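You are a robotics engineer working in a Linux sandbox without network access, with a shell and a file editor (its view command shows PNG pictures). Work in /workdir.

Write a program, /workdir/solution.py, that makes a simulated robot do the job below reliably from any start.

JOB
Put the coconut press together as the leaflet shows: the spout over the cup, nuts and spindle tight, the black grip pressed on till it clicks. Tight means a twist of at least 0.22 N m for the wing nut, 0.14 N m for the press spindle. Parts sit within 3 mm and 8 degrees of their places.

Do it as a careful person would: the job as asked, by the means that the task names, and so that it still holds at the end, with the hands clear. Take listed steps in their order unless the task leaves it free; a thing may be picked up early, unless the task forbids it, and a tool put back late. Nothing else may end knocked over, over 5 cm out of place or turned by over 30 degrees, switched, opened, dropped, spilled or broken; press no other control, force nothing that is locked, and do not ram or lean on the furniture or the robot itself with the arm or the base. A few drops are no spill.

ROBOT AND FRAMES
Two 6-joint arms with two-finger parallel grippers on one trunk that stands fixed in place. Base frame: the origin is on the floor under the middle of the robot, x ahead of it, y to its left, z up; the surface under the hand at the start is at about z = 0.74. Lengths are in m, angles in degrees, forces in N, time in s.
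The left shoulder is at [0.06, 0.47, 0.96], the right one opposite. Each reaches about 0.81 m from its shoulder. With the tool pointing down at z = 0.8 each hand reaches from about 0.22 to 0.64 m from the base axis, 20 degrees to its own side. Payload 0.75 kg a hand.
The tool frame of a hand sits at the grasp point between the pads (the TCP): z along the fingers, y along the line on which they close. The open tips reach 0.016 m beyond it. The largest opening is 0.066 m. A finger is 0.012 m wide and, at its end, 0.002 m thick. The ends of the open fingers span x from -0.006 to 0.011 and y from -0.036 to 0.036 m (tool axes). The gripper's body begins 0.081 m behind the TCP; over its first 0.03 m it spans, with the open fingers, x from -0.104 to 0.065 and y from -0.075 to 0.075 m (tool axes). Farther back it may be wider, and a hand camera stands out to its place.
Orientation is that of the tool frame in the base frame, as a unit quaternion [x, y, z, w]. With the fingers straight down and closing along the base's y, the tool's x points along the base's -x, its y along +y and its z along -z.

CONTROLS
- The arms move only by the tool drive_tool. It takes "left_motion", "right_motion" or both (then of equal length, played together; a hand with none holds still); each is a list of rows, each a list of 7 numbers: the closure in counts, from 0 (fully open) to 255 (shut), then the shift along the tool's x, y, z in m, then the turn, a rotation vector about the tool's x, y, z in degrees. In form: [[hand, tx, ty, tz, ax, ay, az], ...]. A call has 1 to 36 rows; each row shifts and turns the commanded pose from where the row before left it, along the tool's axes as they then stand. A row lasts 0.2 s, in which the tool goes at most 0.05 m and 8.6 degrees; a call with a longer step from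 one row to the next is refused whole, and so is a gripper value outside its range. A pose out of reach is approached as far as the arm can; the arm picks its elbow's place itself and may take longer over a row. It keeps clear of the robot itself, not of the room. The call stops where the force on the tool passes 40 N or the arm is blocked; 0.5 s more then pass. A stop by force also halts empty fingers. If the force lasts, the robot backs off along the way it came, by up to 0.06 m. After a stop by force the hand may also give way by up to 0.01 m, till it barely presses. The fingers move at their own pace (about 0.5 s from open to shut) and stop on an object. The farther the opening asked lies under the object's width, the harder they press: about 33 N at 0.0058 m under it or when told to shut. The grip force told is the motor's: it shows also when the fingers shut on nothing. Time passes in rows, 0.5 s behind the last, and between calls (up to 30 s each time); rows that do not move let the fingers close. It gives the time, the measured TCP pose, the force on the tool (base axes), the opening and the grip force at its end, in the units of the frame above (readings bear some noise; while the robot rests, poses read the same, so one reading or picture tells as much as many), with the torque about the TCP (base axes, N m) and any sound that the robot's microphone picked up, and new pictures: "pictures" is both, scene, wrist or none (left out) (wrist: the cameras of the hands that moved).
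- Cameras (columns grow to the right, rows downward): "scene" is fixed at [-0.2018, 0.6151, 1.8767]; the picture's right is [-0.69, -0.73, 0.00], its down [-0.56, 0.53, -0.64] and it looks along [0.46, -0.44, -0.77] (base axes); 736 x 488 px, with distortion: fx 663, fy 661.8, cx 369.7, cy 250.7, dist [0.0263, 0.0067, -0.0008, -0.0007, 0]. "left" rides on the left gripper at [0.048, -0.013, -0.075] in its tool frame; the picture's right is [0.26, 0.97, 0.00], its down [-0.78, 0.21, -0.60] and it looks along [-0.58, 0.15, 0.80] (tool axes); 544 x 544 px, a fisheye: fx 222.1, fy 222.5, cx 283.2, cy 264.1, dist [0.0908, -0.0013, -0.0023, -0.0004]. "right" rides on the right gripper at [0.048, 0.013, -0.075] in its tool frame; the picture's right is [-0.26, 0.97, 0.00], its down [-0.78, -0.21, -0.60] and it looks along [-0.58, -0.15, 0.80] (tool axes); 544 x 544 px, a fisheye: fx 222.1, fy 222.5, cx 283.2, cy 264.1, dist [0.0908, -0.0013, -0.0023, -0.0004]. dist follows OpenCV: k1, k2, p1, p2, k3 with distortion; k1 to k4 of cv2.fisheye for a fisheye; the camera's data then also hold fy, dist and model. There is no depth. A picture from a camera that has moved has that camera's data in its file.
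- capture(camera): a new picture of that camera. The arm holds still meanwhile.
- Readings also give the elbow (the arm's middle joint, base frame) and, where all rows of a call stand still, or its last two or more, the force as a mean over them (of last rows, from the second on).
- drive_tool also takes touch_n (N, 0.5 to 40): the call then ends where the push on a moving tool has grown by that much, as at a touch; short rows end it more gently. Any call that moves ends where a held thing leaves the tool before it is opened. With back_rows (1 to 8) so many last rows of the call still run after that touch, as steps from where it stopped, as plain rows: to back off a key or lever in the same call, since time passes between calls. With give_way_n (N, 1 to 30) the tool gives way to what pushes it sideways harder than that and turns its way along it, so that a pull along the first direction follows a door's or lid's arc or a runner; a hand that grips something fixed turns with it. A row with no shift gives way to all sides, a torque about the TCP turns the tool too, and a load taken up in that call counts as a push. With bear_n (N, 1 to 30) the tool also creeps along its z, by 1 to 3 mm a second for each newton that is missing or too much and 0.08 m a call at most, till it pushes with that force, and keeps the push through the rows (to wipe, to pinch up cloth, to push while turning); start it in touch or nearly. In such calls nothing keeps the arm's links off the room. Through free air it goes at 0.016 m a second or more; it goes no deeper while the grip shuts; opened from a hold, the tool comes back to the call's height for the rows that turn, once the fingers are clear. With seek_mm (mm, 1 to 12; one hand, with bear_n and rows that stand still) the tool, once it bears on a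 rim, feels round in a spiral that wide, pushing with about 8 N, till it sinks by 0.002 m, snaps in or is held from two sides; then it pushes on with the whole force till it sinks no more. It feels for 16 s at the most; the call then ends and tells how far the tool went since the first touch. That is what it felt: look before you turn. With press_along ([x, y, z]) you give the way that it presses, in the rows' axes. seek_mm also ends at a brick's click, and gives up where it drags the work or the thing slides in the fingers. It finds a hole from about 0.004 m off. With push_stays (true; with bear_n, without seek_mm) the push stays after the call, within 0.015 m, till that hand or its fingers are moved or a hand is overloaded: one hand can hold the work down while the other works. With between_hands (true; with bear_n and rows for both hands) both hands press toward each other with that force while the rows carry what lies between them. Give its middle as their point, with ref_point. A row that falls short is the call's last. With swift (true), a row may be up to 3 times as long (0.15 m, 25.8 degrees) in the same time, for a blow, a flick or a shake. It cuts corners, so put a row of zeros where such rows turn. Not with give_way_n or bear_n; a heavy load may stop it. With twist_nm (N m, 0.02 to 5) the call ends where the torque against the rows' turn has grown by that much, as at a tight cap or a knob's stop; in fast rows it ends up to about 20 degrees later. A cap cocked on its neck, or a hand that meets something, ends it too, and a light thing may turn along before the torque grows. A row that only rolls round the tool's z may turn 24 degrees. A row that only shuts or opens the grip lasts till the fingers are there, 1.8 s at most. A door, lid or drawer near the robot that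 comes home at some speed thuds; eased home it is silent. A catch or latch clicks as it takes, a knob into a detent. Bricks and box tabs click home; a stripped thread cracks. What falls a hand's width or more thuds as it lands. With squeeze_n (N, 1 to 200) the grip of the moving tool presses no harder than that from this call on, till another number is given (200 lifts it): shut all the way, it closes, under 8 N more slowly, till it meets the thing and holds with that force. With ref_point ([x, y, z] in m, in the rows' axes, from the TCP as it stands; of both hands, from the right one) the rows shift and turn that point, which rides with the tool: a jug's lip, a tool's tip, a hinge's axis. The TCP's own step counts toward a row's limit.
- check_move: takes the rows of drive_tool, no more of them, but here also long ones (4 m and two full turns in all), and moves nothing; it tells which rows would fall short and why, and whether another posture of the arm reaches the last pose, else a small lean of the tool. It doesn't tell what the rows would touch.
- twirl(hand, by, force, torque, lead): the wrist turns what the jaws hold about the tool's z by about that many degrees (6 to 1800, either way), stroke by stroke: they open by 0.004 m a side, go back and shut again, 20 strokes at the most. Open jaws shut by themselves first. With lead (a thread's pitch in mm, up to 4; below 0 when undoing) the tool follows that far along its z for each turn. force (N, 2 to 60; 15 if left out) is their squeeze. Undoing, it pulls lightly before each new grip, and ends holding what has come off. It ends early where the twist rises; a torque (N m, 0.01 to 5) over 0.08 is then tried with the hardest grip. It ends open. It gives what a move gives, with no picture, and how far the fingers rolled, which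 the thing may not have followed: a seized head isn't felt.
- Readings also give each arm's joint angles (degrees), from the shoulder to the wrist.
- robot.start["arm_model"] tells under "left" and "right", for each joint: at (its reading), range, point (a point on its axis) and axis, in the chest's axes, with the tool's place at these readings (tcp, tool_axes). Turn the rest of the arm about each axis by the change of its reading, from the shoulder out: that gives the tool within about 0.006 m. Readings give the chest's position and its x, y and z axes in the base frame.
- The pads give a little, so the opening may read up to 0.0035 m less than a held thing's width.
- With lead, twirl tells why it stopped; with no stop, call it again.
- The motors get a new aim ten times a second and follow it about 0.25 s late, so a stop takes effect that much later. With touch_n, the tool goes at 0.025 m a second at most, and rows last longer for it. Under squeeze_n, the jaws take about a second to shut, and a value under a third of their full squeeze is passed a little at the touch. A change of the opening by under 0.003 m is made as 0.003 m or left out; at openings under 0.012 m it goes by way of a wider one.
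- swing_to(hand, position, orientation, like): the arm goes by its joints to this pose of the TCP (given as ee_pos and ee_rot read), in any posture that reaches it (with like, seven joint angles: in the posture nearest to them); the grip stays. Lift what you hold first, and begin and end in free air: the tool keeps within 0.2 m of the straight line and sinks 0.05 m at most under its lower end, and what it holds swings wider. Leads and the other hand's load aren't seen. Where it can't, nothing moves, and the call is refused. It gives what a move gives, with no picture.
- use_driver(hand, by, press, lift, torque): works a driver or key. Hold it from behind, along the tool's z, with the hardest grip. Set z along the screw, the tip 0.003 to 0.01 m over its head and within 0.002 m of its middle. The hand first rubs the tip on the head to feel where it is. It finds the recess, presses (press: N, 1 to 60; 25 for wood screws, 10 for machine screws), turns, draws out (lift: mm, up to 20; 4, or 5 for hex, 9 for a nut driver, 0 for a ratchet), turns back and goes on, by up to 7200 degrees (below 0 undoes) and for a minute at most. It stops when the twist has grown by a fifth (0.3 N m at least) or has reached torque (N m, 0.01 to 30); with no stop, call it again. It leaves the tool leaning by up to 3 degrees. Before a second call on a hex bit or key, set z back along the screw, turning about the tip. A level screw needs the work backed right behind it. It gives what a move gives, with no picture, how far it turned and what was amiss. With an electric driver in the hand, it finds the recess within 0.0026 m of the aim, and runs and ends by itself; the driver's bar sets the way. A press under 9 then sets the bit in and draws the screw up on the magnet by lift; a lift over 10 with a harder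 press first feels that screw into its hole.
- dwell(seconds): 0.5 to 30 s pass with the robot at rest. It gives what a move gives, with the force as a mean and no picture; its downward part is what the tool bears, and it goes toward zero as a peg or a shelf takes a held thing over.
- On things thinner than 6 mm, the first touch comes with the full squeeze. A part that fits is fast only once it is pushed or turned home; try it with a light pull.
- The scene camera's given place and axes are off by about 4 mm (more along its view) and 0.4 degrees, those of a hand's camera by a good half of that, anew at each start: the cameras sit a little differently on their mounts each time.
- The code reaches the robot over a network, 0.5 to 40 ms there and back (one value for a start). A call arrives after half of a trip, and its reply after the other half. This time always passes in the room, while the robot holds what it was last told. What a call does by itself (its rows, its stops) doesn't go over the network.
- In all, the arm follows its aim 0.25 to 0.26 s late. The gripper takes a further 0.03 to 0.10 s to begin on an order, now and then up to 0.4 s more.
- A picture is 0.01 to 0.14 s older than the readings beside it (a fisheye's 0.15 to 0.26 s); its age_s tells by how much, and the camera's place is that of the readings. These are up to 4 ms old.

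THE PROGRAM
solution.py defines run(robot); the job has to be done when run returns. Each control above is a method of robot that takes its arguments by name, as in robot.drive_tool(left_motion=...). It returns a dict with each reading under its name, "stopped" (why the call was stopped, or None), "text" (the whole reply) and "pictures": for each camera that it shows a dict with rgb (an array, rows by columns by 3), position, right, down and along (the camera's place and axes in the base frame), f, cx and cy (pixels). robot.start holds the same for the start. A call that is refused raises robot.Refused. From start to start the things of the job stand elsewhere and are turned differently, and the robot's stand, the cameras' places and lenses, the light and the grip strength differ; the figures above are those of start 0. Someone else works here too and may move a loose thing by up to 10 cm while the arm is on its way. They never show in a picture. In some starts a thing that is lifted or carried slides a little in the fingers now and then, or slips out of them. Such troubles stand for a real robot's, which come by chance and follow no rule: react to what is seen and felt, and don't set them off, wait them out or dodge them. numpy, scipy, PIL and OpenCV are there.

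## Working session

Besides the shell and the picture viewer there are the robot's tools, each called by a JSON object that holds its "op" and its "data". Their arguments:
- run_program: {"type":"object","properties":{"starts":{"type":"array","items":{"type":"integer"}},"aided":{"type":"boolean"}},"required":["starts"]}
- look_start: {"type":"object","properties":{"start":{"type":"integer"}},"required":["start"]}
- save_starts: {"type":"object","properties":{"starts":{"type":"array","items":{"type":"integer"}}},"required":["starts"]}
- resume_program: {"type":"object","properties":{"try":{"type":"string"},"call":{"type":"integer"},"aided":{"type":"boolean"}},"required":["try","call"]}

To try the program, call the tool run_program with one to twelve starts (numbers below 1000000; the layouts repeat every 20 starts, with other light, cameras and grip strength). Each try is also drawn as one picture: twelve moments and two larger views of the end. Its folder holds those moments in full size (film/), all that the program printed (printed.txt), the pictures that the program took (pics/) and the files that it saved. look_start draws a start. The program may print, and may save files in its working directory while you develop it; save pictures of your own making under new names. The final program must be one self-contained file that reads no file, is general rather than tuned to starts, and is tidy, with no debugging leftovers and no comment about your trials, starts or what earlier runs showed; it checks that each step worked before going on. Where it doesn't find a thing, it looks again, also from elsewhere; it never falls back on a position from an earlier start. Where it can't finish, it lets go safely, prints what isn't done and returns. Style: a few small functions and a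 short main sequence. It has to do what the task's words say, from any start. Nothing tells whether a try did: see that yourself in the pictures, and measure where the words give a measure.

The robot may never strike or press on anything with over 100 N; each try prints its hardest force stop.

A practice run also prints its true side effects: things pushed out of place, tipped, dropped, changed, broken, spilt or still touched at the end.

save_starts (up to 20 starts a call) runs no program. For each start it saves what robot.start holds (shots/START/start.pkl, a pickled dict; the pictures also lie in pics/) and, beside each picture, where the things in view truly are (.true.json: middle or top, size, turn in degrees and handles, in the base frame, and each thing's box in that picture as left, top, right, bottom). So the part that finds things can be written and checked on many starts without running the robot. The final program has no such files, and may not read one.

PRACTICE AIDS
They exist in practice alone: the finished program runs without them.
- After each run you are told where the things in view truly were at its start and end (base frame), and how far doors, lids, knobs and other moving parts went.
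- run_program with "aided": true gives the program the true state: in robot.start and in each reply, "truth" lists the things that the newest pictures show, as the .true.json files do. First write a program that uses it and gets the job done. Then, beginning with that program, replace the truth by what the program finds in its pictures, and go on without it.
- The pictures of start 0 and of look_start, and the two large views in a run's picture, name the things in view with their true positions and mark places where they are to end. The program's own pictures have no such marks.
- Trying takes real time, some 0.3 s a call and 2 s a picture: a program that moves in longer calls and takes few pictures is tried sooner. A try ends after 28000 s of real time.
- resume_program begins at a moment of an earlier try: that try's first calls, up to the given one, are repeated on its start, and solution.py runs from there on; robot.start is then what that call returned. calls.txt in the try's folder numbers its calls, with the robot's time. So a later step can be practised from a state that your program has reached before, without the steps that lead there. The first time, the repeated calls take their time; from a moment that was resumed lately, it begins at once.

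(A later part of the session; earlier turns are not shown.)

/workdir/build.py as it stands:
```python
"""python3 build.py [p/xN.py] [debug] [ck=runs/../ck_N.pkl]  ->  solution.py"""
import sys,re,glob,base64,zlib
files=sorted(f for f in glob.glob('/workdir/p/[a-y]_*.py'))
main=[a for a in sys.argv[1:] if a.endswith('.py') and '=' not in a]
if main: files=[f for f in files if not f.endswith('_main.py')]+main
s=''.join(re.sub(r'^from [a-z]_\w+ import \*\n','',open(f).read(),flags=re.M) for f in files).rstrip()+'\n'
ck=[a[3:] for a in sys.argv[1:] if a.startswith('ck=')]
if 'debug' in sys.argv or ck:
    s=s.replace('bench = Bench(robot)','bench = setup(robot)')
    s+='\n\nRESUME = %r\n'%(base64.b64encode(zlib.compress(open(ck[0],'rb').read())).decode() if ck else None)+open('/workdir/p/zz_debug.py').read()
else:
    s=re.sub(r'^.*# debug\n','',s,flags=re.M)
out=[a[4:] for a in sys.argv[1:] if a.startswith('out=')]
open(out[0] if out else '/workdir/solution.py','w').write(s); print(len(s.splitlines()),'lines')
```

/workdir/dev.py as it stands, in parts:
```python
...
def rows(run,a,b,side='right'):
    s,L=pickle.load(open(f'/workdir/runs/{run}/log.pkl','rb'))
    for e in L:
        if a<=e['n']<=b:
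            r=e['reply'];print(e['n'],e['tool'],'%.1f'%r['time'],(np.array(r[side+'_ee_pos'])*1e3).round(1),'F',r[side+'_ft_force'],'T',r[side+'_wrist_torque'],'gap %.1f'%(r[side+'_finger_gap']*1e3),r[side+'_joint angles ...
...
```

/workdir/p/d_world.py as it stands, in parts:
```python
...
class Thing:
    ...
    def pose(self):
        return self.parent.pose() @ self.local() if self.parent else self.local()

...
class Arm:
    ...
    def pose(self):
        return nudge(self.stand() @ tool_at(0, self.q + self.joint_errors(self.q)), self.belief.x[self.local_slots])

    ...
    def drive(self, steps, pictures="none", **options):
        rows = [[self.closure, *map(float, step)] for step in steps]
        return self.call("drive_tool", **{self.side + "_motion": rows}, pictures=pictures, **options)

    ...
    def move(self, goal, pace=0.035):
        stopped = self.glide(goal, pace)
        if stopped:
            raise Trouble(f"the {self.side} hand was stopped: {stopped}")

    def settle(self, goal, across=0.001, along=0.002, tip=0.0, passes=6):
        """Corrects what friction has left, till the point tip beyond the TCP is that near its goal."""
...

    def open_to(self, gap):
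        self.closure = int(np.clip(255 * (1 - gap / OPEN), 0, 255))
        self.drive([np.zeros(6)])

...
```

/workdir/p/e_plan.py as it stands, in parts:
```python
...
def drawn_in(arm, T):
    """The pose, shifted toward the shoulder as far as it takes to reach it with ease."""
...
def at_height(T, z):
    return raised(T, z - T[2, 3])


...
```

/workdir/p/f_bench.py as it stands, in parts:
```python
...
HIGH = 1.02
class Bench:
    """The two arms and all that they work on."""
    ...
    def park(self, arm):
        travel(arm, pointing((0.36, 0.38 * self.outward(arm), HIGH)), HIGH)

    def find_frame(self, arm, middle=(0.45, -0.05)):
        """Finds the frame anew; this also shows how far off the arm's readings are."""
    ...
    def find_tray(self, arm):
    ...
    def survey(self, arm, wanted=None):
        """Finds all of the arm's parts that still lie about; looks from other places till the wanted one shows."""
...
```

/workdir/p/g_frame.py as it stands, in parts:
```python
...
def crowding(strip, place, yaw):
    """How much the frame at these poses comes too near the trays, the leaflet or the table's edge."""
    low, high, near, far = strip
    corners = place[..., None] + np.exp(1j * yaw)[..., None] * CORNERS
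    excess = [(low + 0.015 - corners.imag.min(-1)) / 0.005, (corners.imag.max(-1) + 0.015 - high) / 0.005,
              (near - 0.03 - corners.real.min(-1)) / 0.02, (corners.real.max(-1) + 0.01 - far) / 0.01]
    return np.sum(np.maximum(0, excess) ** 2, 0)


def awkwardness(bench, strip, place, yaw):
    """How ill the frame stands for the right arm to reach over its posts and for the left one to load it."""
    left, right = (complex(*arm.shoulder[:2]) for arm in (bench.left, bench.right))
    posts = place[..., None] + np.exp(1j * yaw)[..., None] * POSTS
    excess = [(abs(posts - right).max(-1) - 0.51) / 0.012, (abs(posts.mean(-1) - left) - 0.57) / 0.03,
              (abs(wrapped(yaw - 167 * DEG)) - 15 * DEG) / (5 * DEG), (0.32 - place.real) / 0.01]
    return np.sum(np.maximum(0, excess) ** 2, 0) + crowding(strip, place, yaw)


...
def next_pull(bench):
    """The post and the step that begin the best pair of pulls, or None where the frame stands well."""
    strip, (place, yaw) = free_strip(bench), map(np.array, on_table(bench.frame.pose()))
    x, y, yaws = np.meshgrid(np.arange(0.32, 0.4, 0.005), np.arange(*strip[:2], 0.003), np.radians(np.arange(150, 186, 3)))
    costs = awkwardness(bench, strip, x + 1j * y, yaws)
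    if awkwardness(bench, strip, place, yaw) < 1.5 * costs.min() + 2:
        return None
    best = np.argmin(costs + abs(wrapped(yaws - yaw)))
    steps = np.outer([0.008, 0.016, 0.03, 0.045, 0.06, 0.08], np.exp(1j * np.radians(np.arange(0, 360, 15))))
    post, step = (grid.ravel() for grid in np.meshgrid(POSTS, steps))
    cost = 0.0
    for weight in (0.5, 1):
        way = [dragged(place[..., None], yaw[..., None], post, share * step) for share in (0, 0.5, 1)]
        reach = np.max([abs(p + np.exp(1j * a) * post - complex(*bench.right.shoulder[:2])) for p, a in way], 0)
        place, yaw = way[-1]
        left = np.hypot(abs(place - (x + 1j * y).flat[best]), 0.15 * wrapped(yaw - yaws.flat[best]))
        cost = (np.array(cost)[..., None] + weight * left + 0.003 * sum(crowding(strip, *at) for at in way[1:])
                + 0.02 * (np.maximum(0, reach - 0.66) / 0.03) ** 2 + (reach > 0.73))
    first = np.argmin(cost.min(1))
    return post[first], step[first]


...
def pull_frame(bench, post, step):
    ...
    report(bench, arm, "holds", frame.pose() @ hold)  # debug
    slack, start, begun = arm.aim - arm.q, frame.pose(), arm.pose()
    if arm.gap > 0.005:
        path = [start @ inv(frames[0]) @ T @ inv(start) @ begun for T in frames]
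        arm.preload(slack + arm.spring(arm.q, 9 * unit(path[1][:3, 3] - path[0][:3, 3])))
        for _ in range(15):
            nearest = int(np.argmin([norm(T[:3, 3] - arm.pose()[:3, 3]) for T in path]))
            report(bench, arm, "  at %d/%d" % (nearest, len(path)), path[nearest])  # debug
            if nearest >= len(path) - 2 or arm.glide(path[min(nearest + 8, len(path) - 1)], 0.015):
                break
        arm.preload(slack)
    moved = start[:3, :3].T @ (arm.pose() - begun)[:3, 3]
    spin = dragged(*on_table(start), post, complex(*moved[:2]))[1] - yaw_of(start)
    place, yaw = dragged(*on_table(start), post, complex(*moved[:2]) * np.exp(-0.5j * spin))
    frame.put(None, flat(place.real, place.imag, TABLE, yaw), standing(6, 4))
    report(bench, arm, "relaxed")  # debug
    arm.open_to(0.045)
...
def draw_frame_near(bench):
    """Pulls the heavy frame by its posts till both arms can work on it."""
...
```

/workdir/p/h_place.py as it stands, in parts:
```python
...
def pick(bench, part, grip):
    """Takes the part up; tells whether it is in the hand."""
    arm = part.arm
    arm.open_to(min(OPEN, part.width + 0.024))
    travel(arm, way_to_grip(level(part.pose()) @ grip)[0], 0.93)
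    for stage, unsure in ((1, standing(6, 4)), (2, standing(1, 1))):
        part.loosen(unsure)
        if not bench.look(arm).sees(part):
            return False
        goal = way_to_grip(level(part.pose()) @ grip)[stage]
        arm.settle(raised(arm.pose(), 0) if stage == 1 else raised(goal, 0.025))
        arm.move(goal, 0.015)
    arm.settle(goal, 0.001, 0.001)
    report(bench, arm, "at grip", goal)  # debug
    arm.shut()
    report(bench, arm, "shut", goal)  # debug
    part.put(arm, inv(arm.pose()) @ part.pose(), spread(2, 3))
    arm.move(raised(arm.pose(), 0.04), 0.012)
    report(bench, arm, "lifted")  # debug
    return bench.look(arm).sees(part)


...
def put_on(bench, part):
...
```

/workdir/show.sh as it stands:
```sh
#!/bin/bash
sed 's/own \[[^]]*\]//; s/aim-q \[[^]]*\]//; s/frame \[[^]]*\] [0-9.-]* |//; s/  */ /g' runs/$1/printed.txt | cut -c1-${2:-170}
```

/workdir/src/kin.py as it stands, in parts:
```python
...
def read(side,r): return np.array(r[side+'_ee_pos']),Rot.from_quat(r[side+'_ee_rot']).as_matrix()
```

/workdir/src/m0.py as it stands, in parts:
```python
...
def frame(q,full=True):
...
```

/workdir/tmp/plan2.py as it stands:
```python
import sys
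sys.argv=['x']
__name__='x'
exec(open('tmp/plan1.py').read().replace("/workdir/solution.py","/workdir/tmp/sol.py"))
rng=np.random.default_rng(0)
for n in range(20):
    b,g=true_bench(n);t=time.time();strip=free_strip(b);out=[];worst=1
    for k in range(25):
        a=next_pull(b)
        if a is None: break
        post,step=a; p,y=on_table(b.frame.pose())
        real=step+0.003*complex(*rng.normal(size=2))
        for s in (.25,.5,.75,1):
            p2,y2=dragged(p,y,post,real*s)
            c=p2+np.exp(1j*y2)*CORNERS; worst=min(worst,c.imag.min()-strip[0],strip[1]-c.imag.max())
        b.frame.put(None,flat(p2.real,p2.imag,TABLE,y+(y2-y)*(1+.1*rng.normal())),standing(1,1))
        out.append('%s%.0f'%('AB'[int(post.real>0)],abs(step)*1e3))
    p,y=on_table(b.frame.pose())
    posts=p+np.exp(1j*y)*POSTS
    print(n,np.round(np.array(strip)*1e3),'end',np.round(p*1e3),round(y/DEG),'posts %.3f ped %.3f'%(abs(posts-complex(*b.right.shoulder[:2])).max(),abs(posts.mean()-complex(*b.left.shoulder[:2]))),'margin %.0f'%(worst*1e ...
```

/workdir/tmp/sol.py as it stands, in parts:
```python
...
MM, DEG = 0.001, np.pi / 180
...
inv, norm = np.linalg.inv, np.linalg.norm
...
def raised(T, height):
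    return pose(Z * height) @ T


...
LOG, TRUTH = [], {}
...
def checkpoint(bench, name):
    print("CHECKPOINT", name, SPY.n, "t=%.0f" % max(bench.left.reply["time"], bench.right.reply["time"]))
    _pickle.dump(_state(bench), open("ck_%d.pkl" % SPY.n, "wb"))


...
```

```bash
cd /workdir; python3 - <<'E'
def sub(f,a,b,n=1):
    s=open(f).read(); assert a in s,(f,a); open(f,'w').write(s.replace(a,b) if n==0 else s.replace(a,b,n))
f='p/g_frame.py'
sub(f,'def awkwardness(bench, strip, place, yaw):','def awkwardness(bench, place, yaw):')
sub(f,'''    return np.sum(np.maximum(0, excess) ** 2, 0) + crowding(strip, place, yaw)''','''    return np.sum(np.maximum(0, excess) ** 2, 0)''')
sub(f,'''    costs = awkwardness(bench, strip, x + 1j * y, yaws)
    if awkwardness(bench, strip, place, yaw) < 1.5 * costs.min() + 2:''','''    costs = awkwardness(bench, x + 1j * y, yaws) + crowding(strip, x + 1j * y, yaws)
    if awkwardness(bench, place, yaw) < 1.5 * costs.min() + 2.5:''')
sub(f,'nearest >= len(path) - 2 or','nearest >= len(path) - 3 or')
f='p/h_place.py'
sub(f,'''        arm.settle(raised(arm.pose(), 0) if stage == 1 else raised(goal, 0.025))
''','''        if stage == 2:
            arm.settle(raised(goal, 0.025))
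''')
sub('p/d_world.py','''    def open_to(self, gap):''','''    def roll(self, angle, rate=24, **options):
        """Turns the last joint alone, by at most rate degrees a row."""
        count = int(abs(angle) / DEG / rate) + 1
        self.aim[5] += angle
        return self.drive([[0, 0, 0, 0, 0, angle / DEG / count]] * count + [np.zeros(6)], **options)

    def open_to(self, gap):''')
E
cat > p/x8.py <<'E'
def truth_of(name, near):
    same = [t for t in TRUTH.get("now", []) if name in t["name"]]
    if same:
        t = min(same, key=lambda t: norm(np.array(t["centre"][:2]) - near[:2]))
        return t["centre"], t["yaw"], t["tilt"], t["foot_top_z"]


def run(robot):
    bench = Bench(robot)
    for arm in (bench.left, bench.right):
        arm.move(drawn_in(arm, at_height(arm.pose(), HIGH + 0.01)))
    bench.find_tray(bench.left)
    bench.find_frame(bench.right)
    bench.find_tray(bench.right)
    draw_frame_near(bench)
    bench.park(bench.right)
    checkpoint(bench, "drawn")
    bench.find_frame(bench.left, bench.frame.pose()[:2, 3])
    bench.survey(bench.left)
    for part in (bench.cup, bench.strainer, bench.pan, bench.basket, bench.plunger):
        put_on(bench, part)
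    bench.park(bench.left)
    checkpoint(bench, "left done")
    bench.survey(bench.right)
    for part in (*bench.spacers, bench.bar, *bench.washers):
        put_on(bench, part)
E
python3 build.py p/x8.py debug; python3 - < tmp/plan2.py 2>&1 | tail -22
```

```text
1434 lines
0 [-181.  173.  274.  628.] end (364-26j) 146 posts 0.514 ped 0.595 margin 25 2 B80 A60 0.1s
1 [-245.  113.  243.  592.] end (341-33j) 154 posts 0.505 ped 0.595 margin 22 1 A60 0.1s
2 [-222.  132.  286.  626.] end (375-36j) 152 posts 0.522 ped 0.612 margin 16 8 B80 B80 A80 B80 A80 B80 A60 B30 0.4s
3 [-128.  178.  279.  636.] end (333-27j) -179 posts 0.542 ped 0.593 margin 10 2 B80 B60 0.1s
4 [-136.  199.  270.  643.] end (321-32j) 179 posts 0.528 ped 0.592 margin 6 4 B80 A80 B45 B16 0.2s
5 [-312.   51.  258.  644.] end (312-65j) -176 posts 0.503 ped 0.619 margin 20 6 B80 B80 B80 B60 A80 A45 0.3s
6 [-234.   75.  278.  634.] end (344-52j) 167 posts 0.512 ped 0.617 margin 13 2 B80 A60 0.1s
7 [-248.  123.  254.  639.] end (346-28j) 146 posts 0.503 ped 0.588 margin 21 7 B80 B80 B80 A80 B80 A60 B30 0.4s
8 [-249.   34.  273.  637.] end (316-76j) -179 posts 0.494 ped 0.631 margin 2 7 B80 A80 B80 B80 A80 B80 B80 0.4s
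9 [-123.  164.  263.  643.] end (325-14j) 180 posts 0.544 ped 0.578 margin 3 5 B80 B80 B80 B60 A16 0.3s
10 [-172.  220.  270.  642.] end (360-26j) 147 posts 0.512 ped 0.593 margin 18 2 B80 A60 0.1s
11 [-235.  120.  264.  634.] end (361-22j) 147 posts 0.516 ped 0.590 margin 13 3 B80 B80 A30 0.2s
12 [-262.   98.  264.  634.] end (350-42j) 161 posts 0.515 ped 0.609 margin 25 7 B80 B80 B80 A80 A80 B60 A45 0.4s
13 [-266.  110.  267.  629.] end (356-25j) 155 posts 0.522 ped 0.595 margin 10 5 B80 B80 B80 A60 B16 0.3s
14 [-154.  143.  256.  637.] end (338-8j) 153 posts 0.521 ped 0.570 margin 19 2 B80 A60 0.1s
15 [-232.  122.  280.  631.] end (376-29j) 145 posts 0.519 ped 0.603 margin 19 6 B80 B80 B80 A80 B80 A30 0.3s
16 [-145.  202.  253.  627.] end (352-5j) 151 posts 0.529 ped 0.574 margin 14 4 B80 B80 A80 B80 0.2s
17 [-142.  184.  264.  635.] end (315-40j) 179 posts 0.517 ped 0.597 margin 10 3 B80 B80 B30 0.2s
18 [-230.  169.  236.  571.] end (340-15j) 151 posts 0.514 ped 0.576 margin 46 5 B80 A80 B80 A60 B30 0.3s
19 [-229.   82.  267.  637.] end (327-52j) 180 posts 0.517 ped 0.613 margin 10 8 B80 B80 A80 B80 B80 A45 B80 B30 0.4s
```

{"op": "run_program", "data": {"starts": [0,3], "aided": true}}

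```text
start 0: the program ran to its end; ended at 812 s after 459 calls; force stops 0; side effects: none; picture: runs/013_start0/film.png
truly, at the start (base frame, m): press frame middle [0.437, -0.037, 0.842], turned -169.0 degrees; milk cup middle [0.344, 0.246, 0.764], turned -87.0 degrees; milk strainer middle [0.349, 0.362, 0.755], turned -87.0 degrees; drip pan middle [0.516, 0.371, 0.757], turned -87.0 degrees; press basket middle [0.549, 0.249, 0.778], turned -87.0 degrees; plunger middle [0.447, 0.248, 0.762], turned -87.0 degrees; post spacer middle [0.486, -0.232, 0.763], turned -87.0 degrees; post spacer middle [0.488, -0.287, 0.763], turned -87.0 degrees; cross bar middle [0.565, -0.313, 0.75], turned -87.0 degrees; thick washer middle [0.416, -0.235, 0.757], turned -87.0 degrees; thick washer middle [0.418, -0.29, 0.757], turned -87.0 degrees; wing nut middle [0.341, -0.243, 0.754], turned -87.0 degrees; wing nut middle [0.344, -0.315, 0.754], turned -87.0 degrees; press spindle middle [0.492, -0.377, 0.776], turned -87.0 degrees; star grip middle [0.398, -0.391, 0.757], turned -87.0 degrees; fittings tray middle [0.455, -0.318, 0.755], turned -87.0 degrees
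truly, at the end (base frame, m): press frame middle [0.366, -0.026, 0.842], turned 156.0 degrees; milk cup middle [0.388, 0.022, 0.773], turned 68.0 degrees; milk strainer middle [0.389, 0.022, 0.792], turned -143.0 degrees; drip pan middle [0.359, -0.042, 0.819], turned 157.0 degrees; press basket middle [0.354, -0.055, 0.85], turned -23.0 degrees; plunger middle [0.355, -0.053, 0.882], turned -84.0 degrees; post spacer middle [0.422, -0.084, 0.895], turned -22.0 degrees; post spacer middle [0.284, -0.023, 0.895], turned -22.0 degrees; cross bar middle [0.446, 0.15, 0.755], turned -9.0 degrees; thick washer middle [0.284, -0.023, 0.917], turned 128.0 degrees; thick washer middle [0.421, -0.084, 0.917], turned -20.0 degrees; wing nut middle [0.341, -0.244, 0.754], turned -87.0 degrees; wing nut middle [0.344, -0.315, 0.754], turned -87.0 degrees; press spindle middle [0.492, -0.377, 0.776], turned -87.0 degrees; star grip middle [0.398, -0.391, 0.757], turned -87.0 degrees; basket tray middle [0.446, 0.317, 0.748], turned -88.0 degrees
238.33  768.58] gap 25.7 F [ 1.2 -0.1 -0.6] T [ 0.04 -0.1   0.02] aim-q [ 0.84 -4.99 -1.07 -0.91  5.62  1.61] miss [-0.01 -0.89 -0.23] [ 0.11  0.12 -0.91]
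#435 lifted: frame [363.29 -30.53] 155.2 | tcp [ 405.77 -239.93  809.36] gap 25.7 F [ 1.2  0.3 -1.9] T [ 0.06 -0.04 -0.01] aim-q [ 0.83 -4.6  -2.31 -0.87  5.97  1.41]
     #436 sees washer True 0.61/1.00 moved [ 0.35 -1.22  0.89] own [ 0.35 -1.22  0.88 -1.69  2.05  0.  ] | err [-6.3 -5.8  0.8] tilt 2.8 true 1
     #440 sees frame True 0.74/0.33 moved [-0.58  0.09  0.28] own [-6.29  0.74  0.54 -0.07  0.02  0.68] | err [-3.3 -4.4  0.5] tilt 0.1 true 0
     #440 sees washer True 0.74/1.00 moved [ 0.16 -0.11  0.47] own [ 0.29 -1.01  1.34 -3.94 -0.77  0.35] | err [-5.5 -3.4  1. ] tilt 1.9 true 3
     #442 sees frame True 0.63/0.38 moved [-0.68 -0.4  -0.1 ] own [-5.84  1.4   0.44 -0.09  0.05  0.66] | err [-4.  -4.8  0.4] tilt 0.1 true 0
     #442 sees washer True 0.76/1.00 moved [0.06 0.08 0.23] own [ 0.18 -1.03  1.57 -5.49 -1.73  0.32] | err [-2.8 -3.3  2.4] tilt 1.6 true 5
   off seat [ 0.08 -0.38 19.59] tilt 0.6
     #448 sees frame True 0.62/0.35 moved [ 0.48 -0.41 -0.03] own [-6.45  1.56  0.41 -0.09  0.06  0.72] | err [-3.5 -5.3  0.4] tilt 0.1 true 0
     #448 sees washer True 0.76/1.00 moved [ 0.05 -0.   -0.06] own [ 0.15 -1.01  1.51 -6.4  -1.95  0.26] | err [-2.7 -3.9  2.1] tilt 0.6 true 7
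   off seat [-0.02  0.07 17.91] tilt 0.5
   off seat [0.68 0.95 9.39] tilt 0.5
#453 down: frame [362.5  -31.25] 155.1 | tcp [283.92 -26.62 951.13] gap 25.7 F [1.8 4.  0. ] T [-0.14  0.04  0.  ] aim-q [ 0.3  -0.1  -7.71  0.3   6.99 -0.57]
   off seat [0.9  1.09 3.58] tilt 0.2
#454 down: frame [362.5  -31.25] 155.1 | tcp [284.23 -26.44 945.3 ] gap 25.7 F [-0.9 -1.9  0.5] T [ 0.02 -0.08 -0.02] aim-q [ 0.41  0.88 -7.43  0.15  6.94 -0.51]
     #455 sees frame True 0.67/0.38 moved [0.51 0.57 0.12] own [-6.66  0.83  0.53 -0.04  0.02  0.72] | err [-3.  -4.7  0.5] tilt 0.0 true 0
     #455 sees washer True 0.71/0.89 moved [-0.19  0.1   0.31] own [ 0.24 -1.16  1.84 -7.   -1.96  0.22] | err [-2.8 -3.9  3. ] tilt 0.7 true 7
   off seat [-0.01  0.58  3.5 ] tilt 0.7
     #458 sees frame True 0.63/0.39 moved [-0.05 -0.03  0.03] own [-6.63  0.88  0.56 -0.05  0.03  0.69] | err [-3.  -4.7  0.6] tilt 0.1 true 0
     #458 sees washer True 0.50/0.52 moved [-3.77  2.28 -6.68] own [ 1.73 -4.01 -6.6  -1.14  0.63 -0.  ] | err [-5.6 -1.2  7.8] tilt 1.3 true 0
   left at [-3.72  2.28 -6.6 ] tilt 1.3
CHECKPOINT washer 459 t=812
calls 459 cpu 30

start 3: the program ran to its end; ended at 99 s after 51 calls; force stops 0; side effects: none; picture: runs/013_start3/film.png
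truly, at the start (base frame, m): press frame middle [0.46, 0.016, 0.842], turned -172.0 degrees; milk cup middle [0.343, 0.263, 0.764], turned -95.0 degrees; milk strainer middle [0.364, 0.376, 0.755], turned -95.0 degrees; drip pan middle [0.531, 0.362, 0.757], turned -95.0 degrees; press basket middle [0.547, 0.236, 0.778], turned -95.0 degrees; plunger middle [0.446, 0.25, 0.762], turned -95.0 degrees; post spacer middle [0.501, -0.178, 0.763], turned -89.0 degrees; post spacer middle [0.502, -0.233, 0.763], turned -89.0 degrees; cross bar middle [0.577, -0.262, 0.75], turned -89.0 degrees; thick washer middle [0.431, -0.179, 0.757], turned -89.0 degrees; thick washer middle [0.432, -0.234, 0.757], turned -89.0 degrees; wing nut middle [0.356, -0.186, 0.754], turned -89.0 degrees; wing nut middle [0.357, -0.257, 0.754], turned -89.0 degrees; press spindle middle [0.503, -0.323, 0.776], turned -89.0 degrees; star grip middle [0.408, -0.335, 0.757], turned -89.0 degrees; fittings tray middle [0.467, -0.264, 0.755], turned -89.0 degrees
truly, at the end (base frame, m): press frame middle [0.326, -0.021, 0.842], turned -175.0 degrees; milk cup middle [0.388, 0.315, 0.764], turned -96.0 degrees; milk strainer middle [0.364, 0.376, 0.755], turned -95.0 degrees; drip pan middle [0.531, 0.362, 0.757], turned -95.0 degrees; press basket middle [0.547, 0.236, 0.778], turned -95.0 degrees; plunger middle [0.446, 0.25, 0.762], turned -95.0 degrees; post spacer middle [0.501, -0.178, 0.763], turned -89.0 degrees; post spacer middle [0.502, -0.233, 0.763], turned -89.0 degrees; cross bar middle [0.577, -0.262, 0.75], turned -89.0 degrees; thick washer middle [0.431, -0.179, 0.757], turned -89.0 degrees; thick washer middle [0.432, -0.234, 0.757], turned -89.0 degrees; wing nut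 middle [0.356, -0.186, 0.754], turned -89.0 degrees; wing nut middle [0.357, -0.257, 0.754], turned -89.0 degrees; press spindle middle [0.503, -0.323, 0.776], turned -89.0 degrees; star grip middle [0.408, -0.335, 0.757], turned -89.0 degrees; basket tray middle [0.454, 0.317, 0.748], turned -95.0 degrees
 at 6/31: frame [381.53 -10.13] 175.1 | tcp [292.98 -36.99 873.68] gap 13.6 F [13.2 10.4  2.1] T [ 0.13 -0.29  0.04] aim-q [ 2.78 -0.22  1.91 -0.05  0.99  0.44] miss [ 1.03 -1.96 -0.02] [ 0.69 -0.03 -0.16]
#34   at 12/31: frame [381.53 -10.13] 175.1 | tcp [281.51 -43.31 873.34] gap 13.6 F [14.1 10.9  2.8] T [ 0.05 -0.08  0.15] aim-q [ 3.13 -0.08  1.57 -0.14  1.23  1.  ] miss [ 0.39 -3.02 -0.36] [ 0.77  0.01 -0.55]
#35   at 20/31: frame [381.53 -10.13] 175.1 | tcp [268.65 -49.19 873.16] gap 13.6 F [15.9  9.5  3.1] T [ 0.04 -0.12  0.14] aim-q [ 3.43 -0.21  1.8   0.08  1.07  0.83] miss [ 1.89 -1.72 -0.54] [0.1  0.1  0.04]
#36   at 27/31: frame [381.53 -10.13] 175.1 | tcp [255.04 -55.02 873.03] gap 13.6 F [15.7  9.6  2.3] T [ 0.06 -0.01  0.15] aim-q [ 3.56 -0.35  2.08  0.46  0.77 -0.08] miss [ 0.77 -1.12 -0.67] [0.27 0.27 0.43]
#37   at 30/31: frame [381.53 -10.13] 175.1 | tcp [250.3  -57.35 873.19] gap 13.6 F [15.9  9.9  2.2] T [-0.01 -0.09  0.21] aim-q [ 3.67 -0.16  1.59  0.07  1.32  0.68] miss [ 1.36 -0.65 -0.51] [ 0.64 -0.09 -0.25]
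#38 relaxed: frame [327.7  -33.36] 178.1 | tcp [250.47 -57.42 873.09] gap 13.6 F [ 0.9 -0.9  4.6] T [-0.13  0.04  0.07] aim-q [ 0.14  0.28  0.43  0.07 -0.28  0.13]
     #41 sees frame True 0.65/0.68 moved [-0.65  4.54  0.02] own [ 0.79 -4.51  0.02  0.   -0.    6.06] | err [ 1.1 -7.8  0. ] tilt 0.0 true 0
#41 after pull: frame [327.06 -28.83] -175.8 | tcp [250.11 -61.58 968.69] gap 45.6 F [-0.3 -0.2 -1.3] T [ 0.05 -0.04 -0.04] aim-q [ 0.06 -0.88 -0.54  0.04  0.43  0.03]
PULL None [-133.    183.09  267.9   629.  ]
CHECKPOINT drawn 43 t=77
     #45 sees frame True 0.72/1.00 moved [ 0.01  0.01 -0.  ] own [ 1.51 -5.25  0.02  0.   -0.    6.23] | err [ 0.4 -7.1  0. ] tilt 0.0 true 0
     spot drip pan [549.82 352.09] 0.54 True
     spot basket [551.24 226.7 ] 0.58 True
     spot plunger [449.92 243.06] 0.85 True
     spot strainer [370.59 369.69] 0.68 True
     spot cup [347.69 256.33] 0.80 True
PART cup
   grip cost 0.0 lean 0 [-36.29  21.5  119.1    0.12  40.87  52.38] [-58.95  43.9   73.89   0.13  63.69  25.37]
     #51 sees cup False 0.07/1.00 moved [0. 0. 0.] own [0. 0. 0. 0. 0. 0.] | err [-40.3 -58.7   0. ] tilt 0.0 true 0
Traceback (most recent call last):
  File "solution.py", line 1429, in run
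    _plain_run(SPY)
    ~~~~~~~~~~^^^^^
  File "solution.py", line 1304, in run
    put_on(bench, part)
    ~~~~~~^^^^^^^^^^^^^
  File "solution.py", line 1279, in put_on
    raise Trouble("pick")
<run_path>.Trouble: pick
calls 51 cpu 8
```

```bash
cd /workdir; ./show.sh 013_start0 190 | awk '/PART cross bar/,/CHECKPOINT cross bar/'; ./show.sh 013_start0 190 | grep -E "PART|left at|grip cost|shut|stopp|block"
```

```text
PART cross bar
 grip cost 0.0 lean 0 [ 18.16 47.89 73.14 -0.6 56.74 -75.59] [ 56.14 31.56 67.77 -0.46 78.3 -100.83]
 #343 sees cross bar True 0.78/1.00 moved [ 1.96 0.18 -0.07] | err [-6.5 -7.4 -0.1] tilt 0.0 true 0
 #345 sees cross bar True 0.71/1.00 moved [-0.19 -0.27 0.15] | err [-6.6 -7.7 0.1] tilt 0.0 true 0
#354 at grip: tcp [ 557. -317.18 762.43] gap 54.5 F [ 0.9 -0.3 0.8] T [-0.03 0.04 -0.02] miss [-0.27 0.53 -0.05] [-0.01 0.22 0.2 ]
#355 shut: tcp [ 556.69 -317.26 762.46] gap 29.4 F [-3.5 -1.9 3.5] T [-0.16 -0.15 0.03] miss [-0.58 0.45 -0.02] [-0.18 0.21 0.03]
#356 lifted: tcp [ 554.13 -318.08 795.21] gap 29.4 F [ 0.4 -0.9 -3.7] T [ 0.01 -0.13 0.03] 
 #357 sees cross bar True 0.54/0.93 moved [-0.51 -0.34 -0.11] | err [-7.7 -7.9 0.1] tilt 0.9 true 1
 #360 sees frame True 0.77/0.47 moved [ 0.68 0.31 -0.2 ] | err [-2.3 -4.3 0.2] tilt 0.1 true 0
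 #360 sees cross bar True 0.74/0.93 moved [-0.67 0.27 -0.5 ] | err [-5.3 -3.5 2.7] tilt 1.6 true 2
 #362 sees frame True 0.84/0.17 moved [ 0.01 -0.42 0.04] | err [-2.3 -4.7 0.2] tilt 0.1 true 0
 #362 sees cross bar True 0.71/0.93 moved [-0.04 0.03 0.03] | err [-2.7 -4.7 1.1] tilt 1.0 true 1
 off seat [-0.24 -0.13 32.44] tilt 0.2
 #366 sees frame True 0.79/0.17 moved [0.08 0.48 0.12] | err [-2.2 -4.3 0.3] tilt 0.1 true 0
 #366 sees cross bar True 0.72/0.93 moved [ 0.03 -0.02 0.13] | err [-3.3 -4.2 0.8] tilt 0.3 true 0
 off seat [-0.04 0.27 32.6 ] tilt 0.2
 off seat [ 1.06 2.64 28.62] tilt 0.6
#373 down: tcp [349.16 -53.84 963.71] gap 29.4 F [-1.1 -2.3 12. ] T [-0.22 0.21 0.04] 
 off seat [ 1.81 3.71 26.33] tilt 3.0
#374 down: tcp [349.4 -53.41 961.36] gap 29.4 F [-5.9 -6.2 30.3] T [-0.45 0.17 -0.03] 
 #375 sees frame True 0.83/0.18 moved [ 0.14 -0.06 -0.23] | err [-2. -4.3 0.1] tilt 0.1 true 0
 #375 sees cross bar True 0.71/0.93 moved [-0.07 0.07 1.59] | err [-2.3 -3.8 -0.6] tilt 2.9 true 2
 off seat [ 1.61 3.93 28.3 ] tilt 2.9
 #376 drive_tool: None right hand out of reach, approached as far as the arm can: row 1 (row 1: the arm can't take that pose from this posture; short by 0.0 m and 4.0 degrees) / heard: thud
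 #378 sees frame True 0.67/0.23 moved [-0.27 -0.33 0.14] | err [-2.3 -4.6 0.3] tilt 0.1 true 0
 #378 sees cross bar False 0.14/0.86 moved [0. 0. 0.] | err [ -95.2 -208.1 175.2] tilt 0.0 true 90
 left at [ 0. -0. -0.] tilt 0.0
CHECKPOINT cross bar 379 t=681
 #17 drive_tool: stopped in row 4 (right hand): the arm was blocked; the commanded pose is now the measured one 
PART cup
 grip cost 0.0 lean 0 [-38.29 23.92 115.47 -0.29 43.03 51.47] [ -52.62 52.4 58.52 -0.33 71.48 -118.54]
#68 shut: tcp [342.48 241.23 785.41] gap 48.1 F [ 1. -0.9 9. ] T [ 0.12 0.2 -0.05] miss [ 0.1 -0.78 -0.15] [-0.01 -0.36 -0.39]
 left at [ 1.16 0.65 -0.92] tilt 0.4
PART strainer
 grip cost 6.4 lean 0 [ -20.14 17.26 129.43 -0.24 35.49 -111.07] [-52.52 51.66 54.86 -0.19 75.78 -88.56]
#104 shut: tcp [351.85 360.77 776.29] gap 52.9 F [0.5 0.5 5.6] T [ 0.02 0.17 -0.03] miss [ 0.92 0.96 -1.19] [ 0.11 0.08 -0.03]
 left at [ 0.45 -0.63 0.29] tilt 0.4
PART drip pan
 grip cost 5.6 lean 20 [-18.02 31.16 105.83 29.4 44.02 -97.12] [-54.56 44.91 65.07 -1.83 52.48 5.13]
#141 shut: tcp [489.08 392.26 778.17] gap 1.4 F [ 1.6 -0.3 0.6] T [-0.05 -0.09 -0.02] miss [-0.3 0.05 0.49] [ 0.2 0.06 -0. ]
 left at [ 0.37 -0.7 -0.84] tilt 0.1
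PART basket
 grip cost 0.9 lean 10 [ -18.43 47.94 62.39 -9.46 66.37 -120.77] [-60.75 45.67 52.76 7.95 77.83 126.58]
#184 shut: tcp [584.05 252.35 814.73] gap 1.9 F [ 2.5 -1.6 -0.2] T [ 0.02 -0.1 0.02] miss [ 0.11 -0.35 -0.13] [-0.29 0.06 0.24]
 left at [ 0.06 -0.88 1.24] tilt 0.1
PART plunger
 grip cost 7.5 lean 20 [-20.66 31.57 104.46 -29.82 42.2 -89.58] [ -56.59 41.82 58.89 -10.36 64.06 -149.24]
#228 shut: tcp [449.27 246.06 780.36] gap 16.7 F [ 2.4 -0.8 0.4] T [ 0.01 -0.04 0.03] miss [-0.53 -0.17 0.16] [0.26 0.05 0.02]
 left at [-0.25 -0.45 0.27] tilt 1.2
PART spacer
 grip cost 3.5 lean 0 [ 30.33 38.89 86.17 -0.49 52.56 -61.45] [ 47.85 36.36 63.27 -0.5 77.97 -108.78]
#269 shut: tcp [ 479.9 -234.74 784. ] gap 18.6 F [-2.7 -0.6 1.3] T [0.01 0. 0. ] miss [0.39 0.3 0.62] [ 0.4 0.07 -0.08]
 left at [ 0. -0. 0.] tilt 0.1
PART spacer
 grip cost 3.5 lean 0 [ 23.52 35.14 93.64 -0.37 48.87 111.53] [63.94 30.84 72.83 -0.39 73.85 86.96]
#312 shut: tcp [ 482.23 -294.96 782.5 ] gap 18.6 F [-1. -0.9 0.4] T [ 0. 0.03 -0.01] miss [ 0.13 -0.42 -0.96] [-0.13 0.29 0.58]
 left at [-0.36 -0.51 -0.02] tilt 0.4
PART cross bar
 grip cost 0.0 lean 0 [ 18.16 47.89 73.14 -0.6 56.74 -75.59] [ 56.14 31.56 67.77 -0.46 78.3 -100.83]
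#355 shut: tcp [ 556.69 -317.26 762.46] gap 29.4 F [-3.5 -1.9 3.5] T [-0.16 -0.15 0.03] miss [-0.58 0.45 -0.02] [-0.18 0.21 0.03]
 left at [ 0. -0. -0.] tilt 0.0
PART washer
 grip cost 11.9 lean 0 [ 28.01 28.73 110.17 -0.55 38.81 -63.88] [ 47.94 35.62 59.25 -0.45 82.72 -109.01]
#395 shut: tcp [ 411.62 -292.46 768.71] gap 25.7 F [-1.5 -0.5 2.3] T [ 0.02 -0.08 -0.03] miss [ 0.18 -0.18 -0.15] [-0.01 -0.27 0.7 ]
 left at [ 0. -0. 0.] tilt 0.0
PART washer
 grip cost 12.0 lean 0 [ 34.97 31.96 103.72 -0.54 42.08 -86.94] [63.94 29.64 69.44 -0.3 78.51 86.87]
#434 shut: tcp [ 408.17 -238.33 768.58] gap 25.7 F [ 1.2 -0.1 -0.6] T [ 0.04 -0.1 0.02] miss [-0.01 -0.89 -0.23] [ 0.11 0.12 -0.91]
 left at [-3.72 2.28 -6.6 ] tilt 1.3
```

View /workdir/runs/013_start0/film.png

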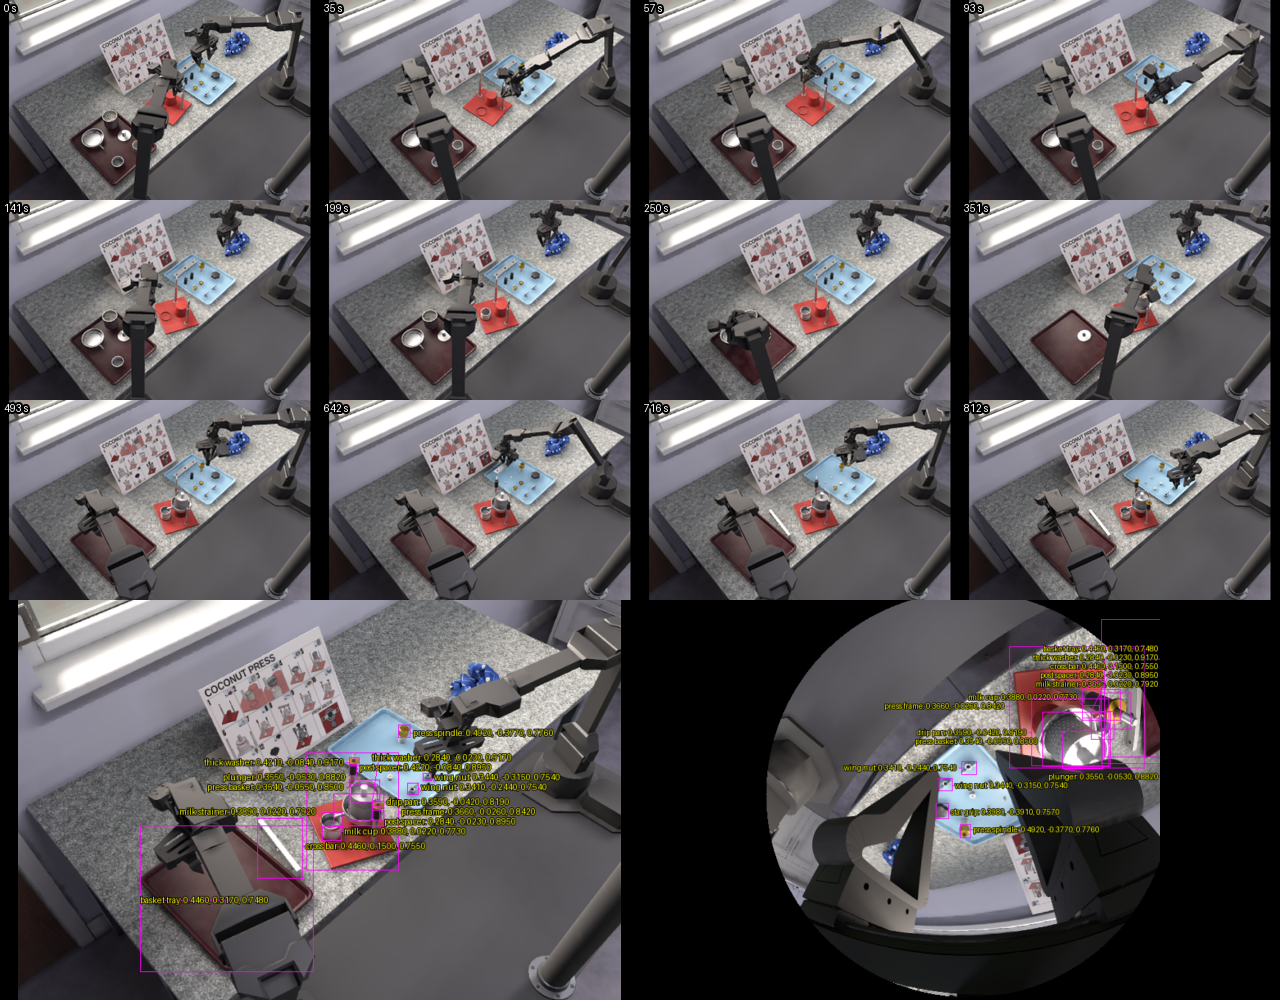

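```bash
cd /workdir; python3 - <<'E'
from dev import *
rows('013_start0',360,376)
rows('013_start0',278,296)
rows('013_start0',402,416)
E
```

```text
360 drive_tool 650.4 [ 284.5 -197.4  985.4] F [1.9, 1.6, -2.1] T [-0.03, 0.09, -0.01] gap 29.4 [51.7, -1.9, 0.0, 106.8, -2.2, 71.2, -104.9] 
361 drive_tool 654.3 [344.8 -46.4 982.1] F [-2.1, -3.7, -2.9] T [0.06, -0.09, 0.04] gap 29.4 [56.7, 29.5, 0.0, 62.5, -1.5, 84.8, -99.8] 
362 drive_tool 655.0 [344.8 -46.3 982.2] F [-1.5, -3.8, -3.2] T [0.09, -0.09, 0.01] gap 29.4 [56.7, 29.5, 0.0, 62.5, -1.5, 84.8, -99.8] 
363 drive_tool 656.7 [346.4 -42.3 966.7] F [-2.0, -2.9, -2.8] T [0.05, -0.08, -0.03] gap 29.4 [56.5, 31.2, 0.0, 62.5, -1.0, 83.7, -100.4] 
364 drive_tool 658.0 [347.5 -44.2 966.3] F [3.3, 5.0, -1.4] T [-0.05, 0.0, -0.04] gap 29.4 [56.3, 31.2, 0.0, 62.6, -0.9, 83.9, -100.4] 
365 drive_tool 659.4 [347.5 -45.7 968.6] F [3.1, 4.0, -2.2] T [0.03, -0.03, 0.01] gap 29.4 [56.2, 30.8, 0.0, 62.9, -0.9, 83.9, -100.4] 
366 drive_tool 660.1 [347.5 -45.7 968.7] F [1.6, 3.4, -2.5] T [0.04, -0.01, 0.02] gap 29.4 [56.2, 30.8, 0.0, 62.9, -0.9, 84.0, -100.4] 
367 drive_tool 661.4 [347.3 -47.2 969.9] F [-1.4, -2.8, -1.9] T [0.08, -0.02, -0.01] gap 29.4 [56.2, 30.8, 0.0, 62.6, -1.1, 84.5, -100.7] 
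368 drive_tool 662.7 [349.1 -44.7 971.2] F [-3.0, -3.8, -3.0] T [0.1, -0.05, 0.02] gap 29.4 [56.2, 31.2, 0.0, 61.7, -1.1, 84.7, -100.7] 
369 drive_tool 664.1 [348.5 -44.7 969.8] F [0.4, 1.5, -0.8] T [-0.04, 0.06, 0.02] gap 29.4 [56.3, 31.2, 0.0, 61.9, -1.1, 84.5, -100.7] 
370 drive_tool 665.4 [347.8 -44.6 969.2] F [-1.3, -0.8, -1.5] T [0.06, -0.01, -0.01] gap 29.4 [56.4, 31.2, 0.0, 62.0, -1.2, 84.5, -100.5] 
371 drive_tool 666.8 [347.7 -44.6 969. ] F [1.1, -1.7, -1.3] T [0.06, 0.0, 0.03] gap 29.4 [56.4, 31.2, 0.0, 62.1, -1.2, 84.5, -100.5] 
372 drive_tool 668.1 [347.7 -44.7 968.8] F [-0.9, -2.1, -2.0] T [0.06, -0.03, 0.01] gap 29.4 [56.4, 31.2, 0.0, 62.1, -1.2, 84.5, -100.5] 
373 drive_tool 669.8 [348.7 -42.5 964.9] F [-1.1, -2.3, 12.0] T [-0.22, 0.21, 0.04] gap 29.4 [56.3, 31.4, 0.0, 62.6, -0.9, 83.3, -100.9] 
374 drive_tool 672.4 [348.9 -42.  962.9] F [-5.9, -6.2, 30.3] T [-0.45, 0.17, -0.03] gap 29.4 [56.3, 29.6, 0.0, 66.0, -1.0, 79.3, -100.6] 
375 drive_tool 673.1 [348.9 -42.  962.9] F [-6.0, -6.3, 30.7] T [-0.44, 0.17, -0.03] gap 29.4 [56.3, 29.6, 0.0, 66.0, -1.0, 79.2, -100.6] 
376 drive_tool 675.0 [348.6 -42.2 963.1] F [-0.5, -1.0, -0.2] T [0.06, -0.02, 0.01] gap 42.4 [56.4, 29.6, 0.0, 66.1, -1.0, 79.3, -100.5] 
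278 drive_tool 500.9 [417.  -76.4 989.8] F [-0.7, 0.4, 0.7] T [-0.05, 0.07, 0.0] gap 18.6 [48.1, 34.9, 0.0, 51.8, -1.0, 90.0, -108.8] 
279 drive_tool 502.2 [417.1 -76.4 987.8] F [-1.4, -1.8, -0.7] T [0.01, 0.03, 0.04] gap 18.6 [48.1, 35.1, 0.0, 51.8, -1.0, 90.0, -108.8] 
280 drive_tool 503.6 [416.7 -77.2 987.4] F [2.9, 3.2, 0.7] T [-0.02, 0.08, -0.02] gap 18.6 [48.1, 35.1, 0.0, 51.9, -1.0, 90.2, -108.9] 
281 drive_tool 504.9 [417.4 -76.3 990.1] F [0.9, -0.2, -0.9] T [0.1, -0.03, 0.01] gap 18.6 [48.1, 35.0, 0.0, 51.5, -1.0, 90.2, -108.9] 
282 drive_tool 506.2 [417.4 -76.5 991.3] F [3.1, 3.7, 0.6] T [-0.07, 0.07, 0.01] gap 18.6 [48.1, 34.8, 0.0, 51.7, -1.0, 90.1, -108.9] 
283 drive_tool 507.6 [416.7 -77.1 990.2] F [2.6, 2.8, 0.6] T [-0.02, 0.02, -0.01] gap 18.6 [48.1, 34.8, 0.0, 52.0, -1.0, 90.1, -108.9] 
284 drive_tool 508.3 [416.7 -77.2 990.4] F [3.6, 3.5, 0.7] T [-0.03, 0.03, 0.01] gap 18.6 [48.1, 34.7, 0.0, 52.0, -1.0, 90.1, -108.9] 
285 drive_tool 509.6 [416.5 -77.3 990.1] F [4.6, 4.6, 0.7] T [-0.04, 0.09, -0.03] gap 18.6 [48.1, 34.6, 0.0, 52.3, -1.0, 89.8, -108.9] 
286 drive_tool 510.9 [415.4 -75.5 993. ] F [3.8, 4.2, 0.7] T [-0.08, 0.07, -0.01] gap 18.6 [48.4, 34.3, 0.0, 52.3, -1.0, 89.6, -108.6] 
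287 drive_tool 512.3 [415.  -76.4 990.8] F [0.5, 1.1, 0.8] T [-0.01, 0.01, 0.04] gap 18.6 [48.3, 34.3, 0.0, 52.7, -1.0, 89.5, -108.8] 
288 drive_tool 513.6 [416.4 -76.7 990. ] F [-3.1, -2.4, -1.1] T [0.08, -0.06, -0.02] gap 18.6 [48.2, 34.8, 0.0, 52.0, -1.0, 90.0, -108.9] 
289 drive_tool 515.3 [416.7 -76.8 977.9] F [3.8, 3.7, 1.0] T [-0.1, 0.1, 0.0] gap 18.6 [48.2, 34.5, 0.0, 54.8, -1.0, 87.3, -108.7] 
290 drive_tool 519.5 [416.6 -76.1 918.9] F [0.2, -0.7, 1.2] T [-0.07, 0.11, 0.0] gap 18.6 [48.2, 35.8, 0.0, 63.7, -1.0, 77.1, -108.4] 
291 drive_tool 520.2 [416.6 -76.1 918.7] F [-1.5, 0.2, 1.4] T [-0.08, 0.07, -0.01] gap 18.6 [48.2, 35.9, 0.0, 63.8, -1.0, 77.1, -108.4] 
292 drive_tool 521.3 [416.6 -76.  916.9] F [0.6, 0.8, 1.3] T [-0.02, 0.06, 0.0] gap 30.5 [48.2, 35.9, 0.0, 64.1, -1.0, 76.6, -108.5] 
293 drive_tool 524.4 [415.4 -78.8 998.1] F [-1.5, -1.8, -1.0] T [0.07, -0.02, 0.0] gap 30.5 [48.0, 34.7, 0.0, 50.5, -0.6, 91.9, -108.9] 
294 drive_tool 525.1 [415.5 -78.8 998.1] F [-2.1, -3.1, -0.5] T [0.04, -0.04, 0.0] gap 30.5 [48.0, 34.7, 0.0, 50.5, -0.6, 91.9, -108.9] 
295 drive_tool 528.8 [ 353.7 -224.2 1006.3] F [2.5, 1.2, 0.9] T [-0.03, 0.09, -0.03] gap 30.5 [40.4, 2.7, 0.0, 97.2, -0.9, 76.2, -116.7] 
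296 drive_tool 530.5 [ 354.6 -225.4 1006.6] F [1.3, 1.9, 0.3] T [0.0, -0.02, -0.01] gap 42.4 [40.1, 2.6, 0.0, 97.2, -0.9, 76.1, -116.9] 
402 drive_tool 721.1 [410.1 -81.4 972. ] F [-2.5, -2.7, -0.7] T [0.07, -0.11, 0.01] gap 25.7 [47.5, 33.3, 0.0, 57.9, 1.2, 86.4, -108.9] 
403 drive_tool 722.8 [417.7 -72.7 961.4] F [-2.9, -3.9, -1.0] T [0.05, -0.1, -0.02] gap 25.7 [47.0, 35.3, 0.0, 56.6, 2.8, 84.4, -110.0] 
404 drive_tool 724.1 [417.2 -77.  958.4] F [4.2, 3.9, 0.1] T [-0.09, 0.03, 0.02] gap 25.7 [46.6, 34.8, 0.0, 58.0, 3.1, 84.0, -110.5] 
405 drive_tool 725.5 [416.4 -77.5 958.7] F [2.4, 2.9, -1.3] T [0.08, -0.05, 0.01] gap 25.7 [46.6, 34.8, 0.0, 58.0, 3.1, 84.2, -110.2] 
406 drive_tool 726.8 [417.  -77.6 962.3] F [1.2, 2.3, -0.1] T [0.03, 0.04, -0.01] gap 25.7 [46.5, 34.4, 0.0, 58.0, 3.1, 84.2, -110.2] 
407 drive_tool 728.1 [417.6 -77.4 963. ] F [-1.8, -2.3, -0.7] T [-0.02, 0.09, 0.02] gap 25.7 [46.5, 34.4, 0.0, 57.9, 3.1, 84.1, -110.2] 
408 drive_tool 728.9 [417.7 -77.3 963. ] F [-2.3, -1.7, -0.3] T [-0.04, 0.06, -0.03] gap 25.7 [46.5, 34.4, 0.0, 57.8, 3.1, 84.1, -110.2] 
409 drive_tool 730.1 [417.1 -77.2 961.1] F [-2.7, -1.1, -0.3] T [0.01, -0.05, 0.03] gap 25.7 [46.4, 34.9, 0.0, 57.4, 3.5, 84.7, -110.0] 
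410 drive_tool 731.5 [417.1 -78.1 959.7] F [-1.9, -1.6, -0.2] T [0.09, -0.06, 0.02] gap 25.7 [46.2, 35.0, 0.0, 57.4, 3.8, 84.8, -109.9] 
411 drive_tool 733.0 [418.3 -76.7 950.7] F [-3.3, -2.2, 2.0] T [-0.09, 0.14, 0.0] gap 25.7 [46.4, 35.4, 0.0, 58.4, 3.4, 83.2, -110.2] 
412 drive_tool 734.3 [417.9 -76.8 945.7] F [2.0, 2.8, 1.1] T [-0.08, 0.06, 0.03] gap 25.7 [46.3, 35.4, 0.0, 59.3, 3.7, 82.3, -110.5] 
413 drive_tool 735.1 [417.9 -76.8 945.7] F [2.9, 2.2, 1.1] T [-0.11, 0.07, 0.01] gap 25.7 [46.3, 35.4, 0.0, 59.4, 3.7, 82.3, -110.5] 
414 drive_tool 736.2 [418.  -76.6 945.1] F [1.7, 2.5, 0.0] T [-0.05, 0.06, -0.03] gap 38.6 [46.2, 35.4, 0.0, 59.5, 4.1, 82.1, -110.8] 
415 drive_tool 737.9 [414.7 -79.9 964.2] F [0.9, 1.1, -2.1] T [0.07, -0.07, 0.01] gap 38.6 [46.2, 34.0, 0.0, 58.3, 4.1, 84.8, -109.9] 
416 drive_tool 738.6 [414.7 -79.9 964.6] F [0.3, 0.3, -1.7] T [0.09, -0.02, 0.0] gap 38.6 [46.2, 34.0, 0.0, 58.3, 4.1, 84.8, -109.9] 
```

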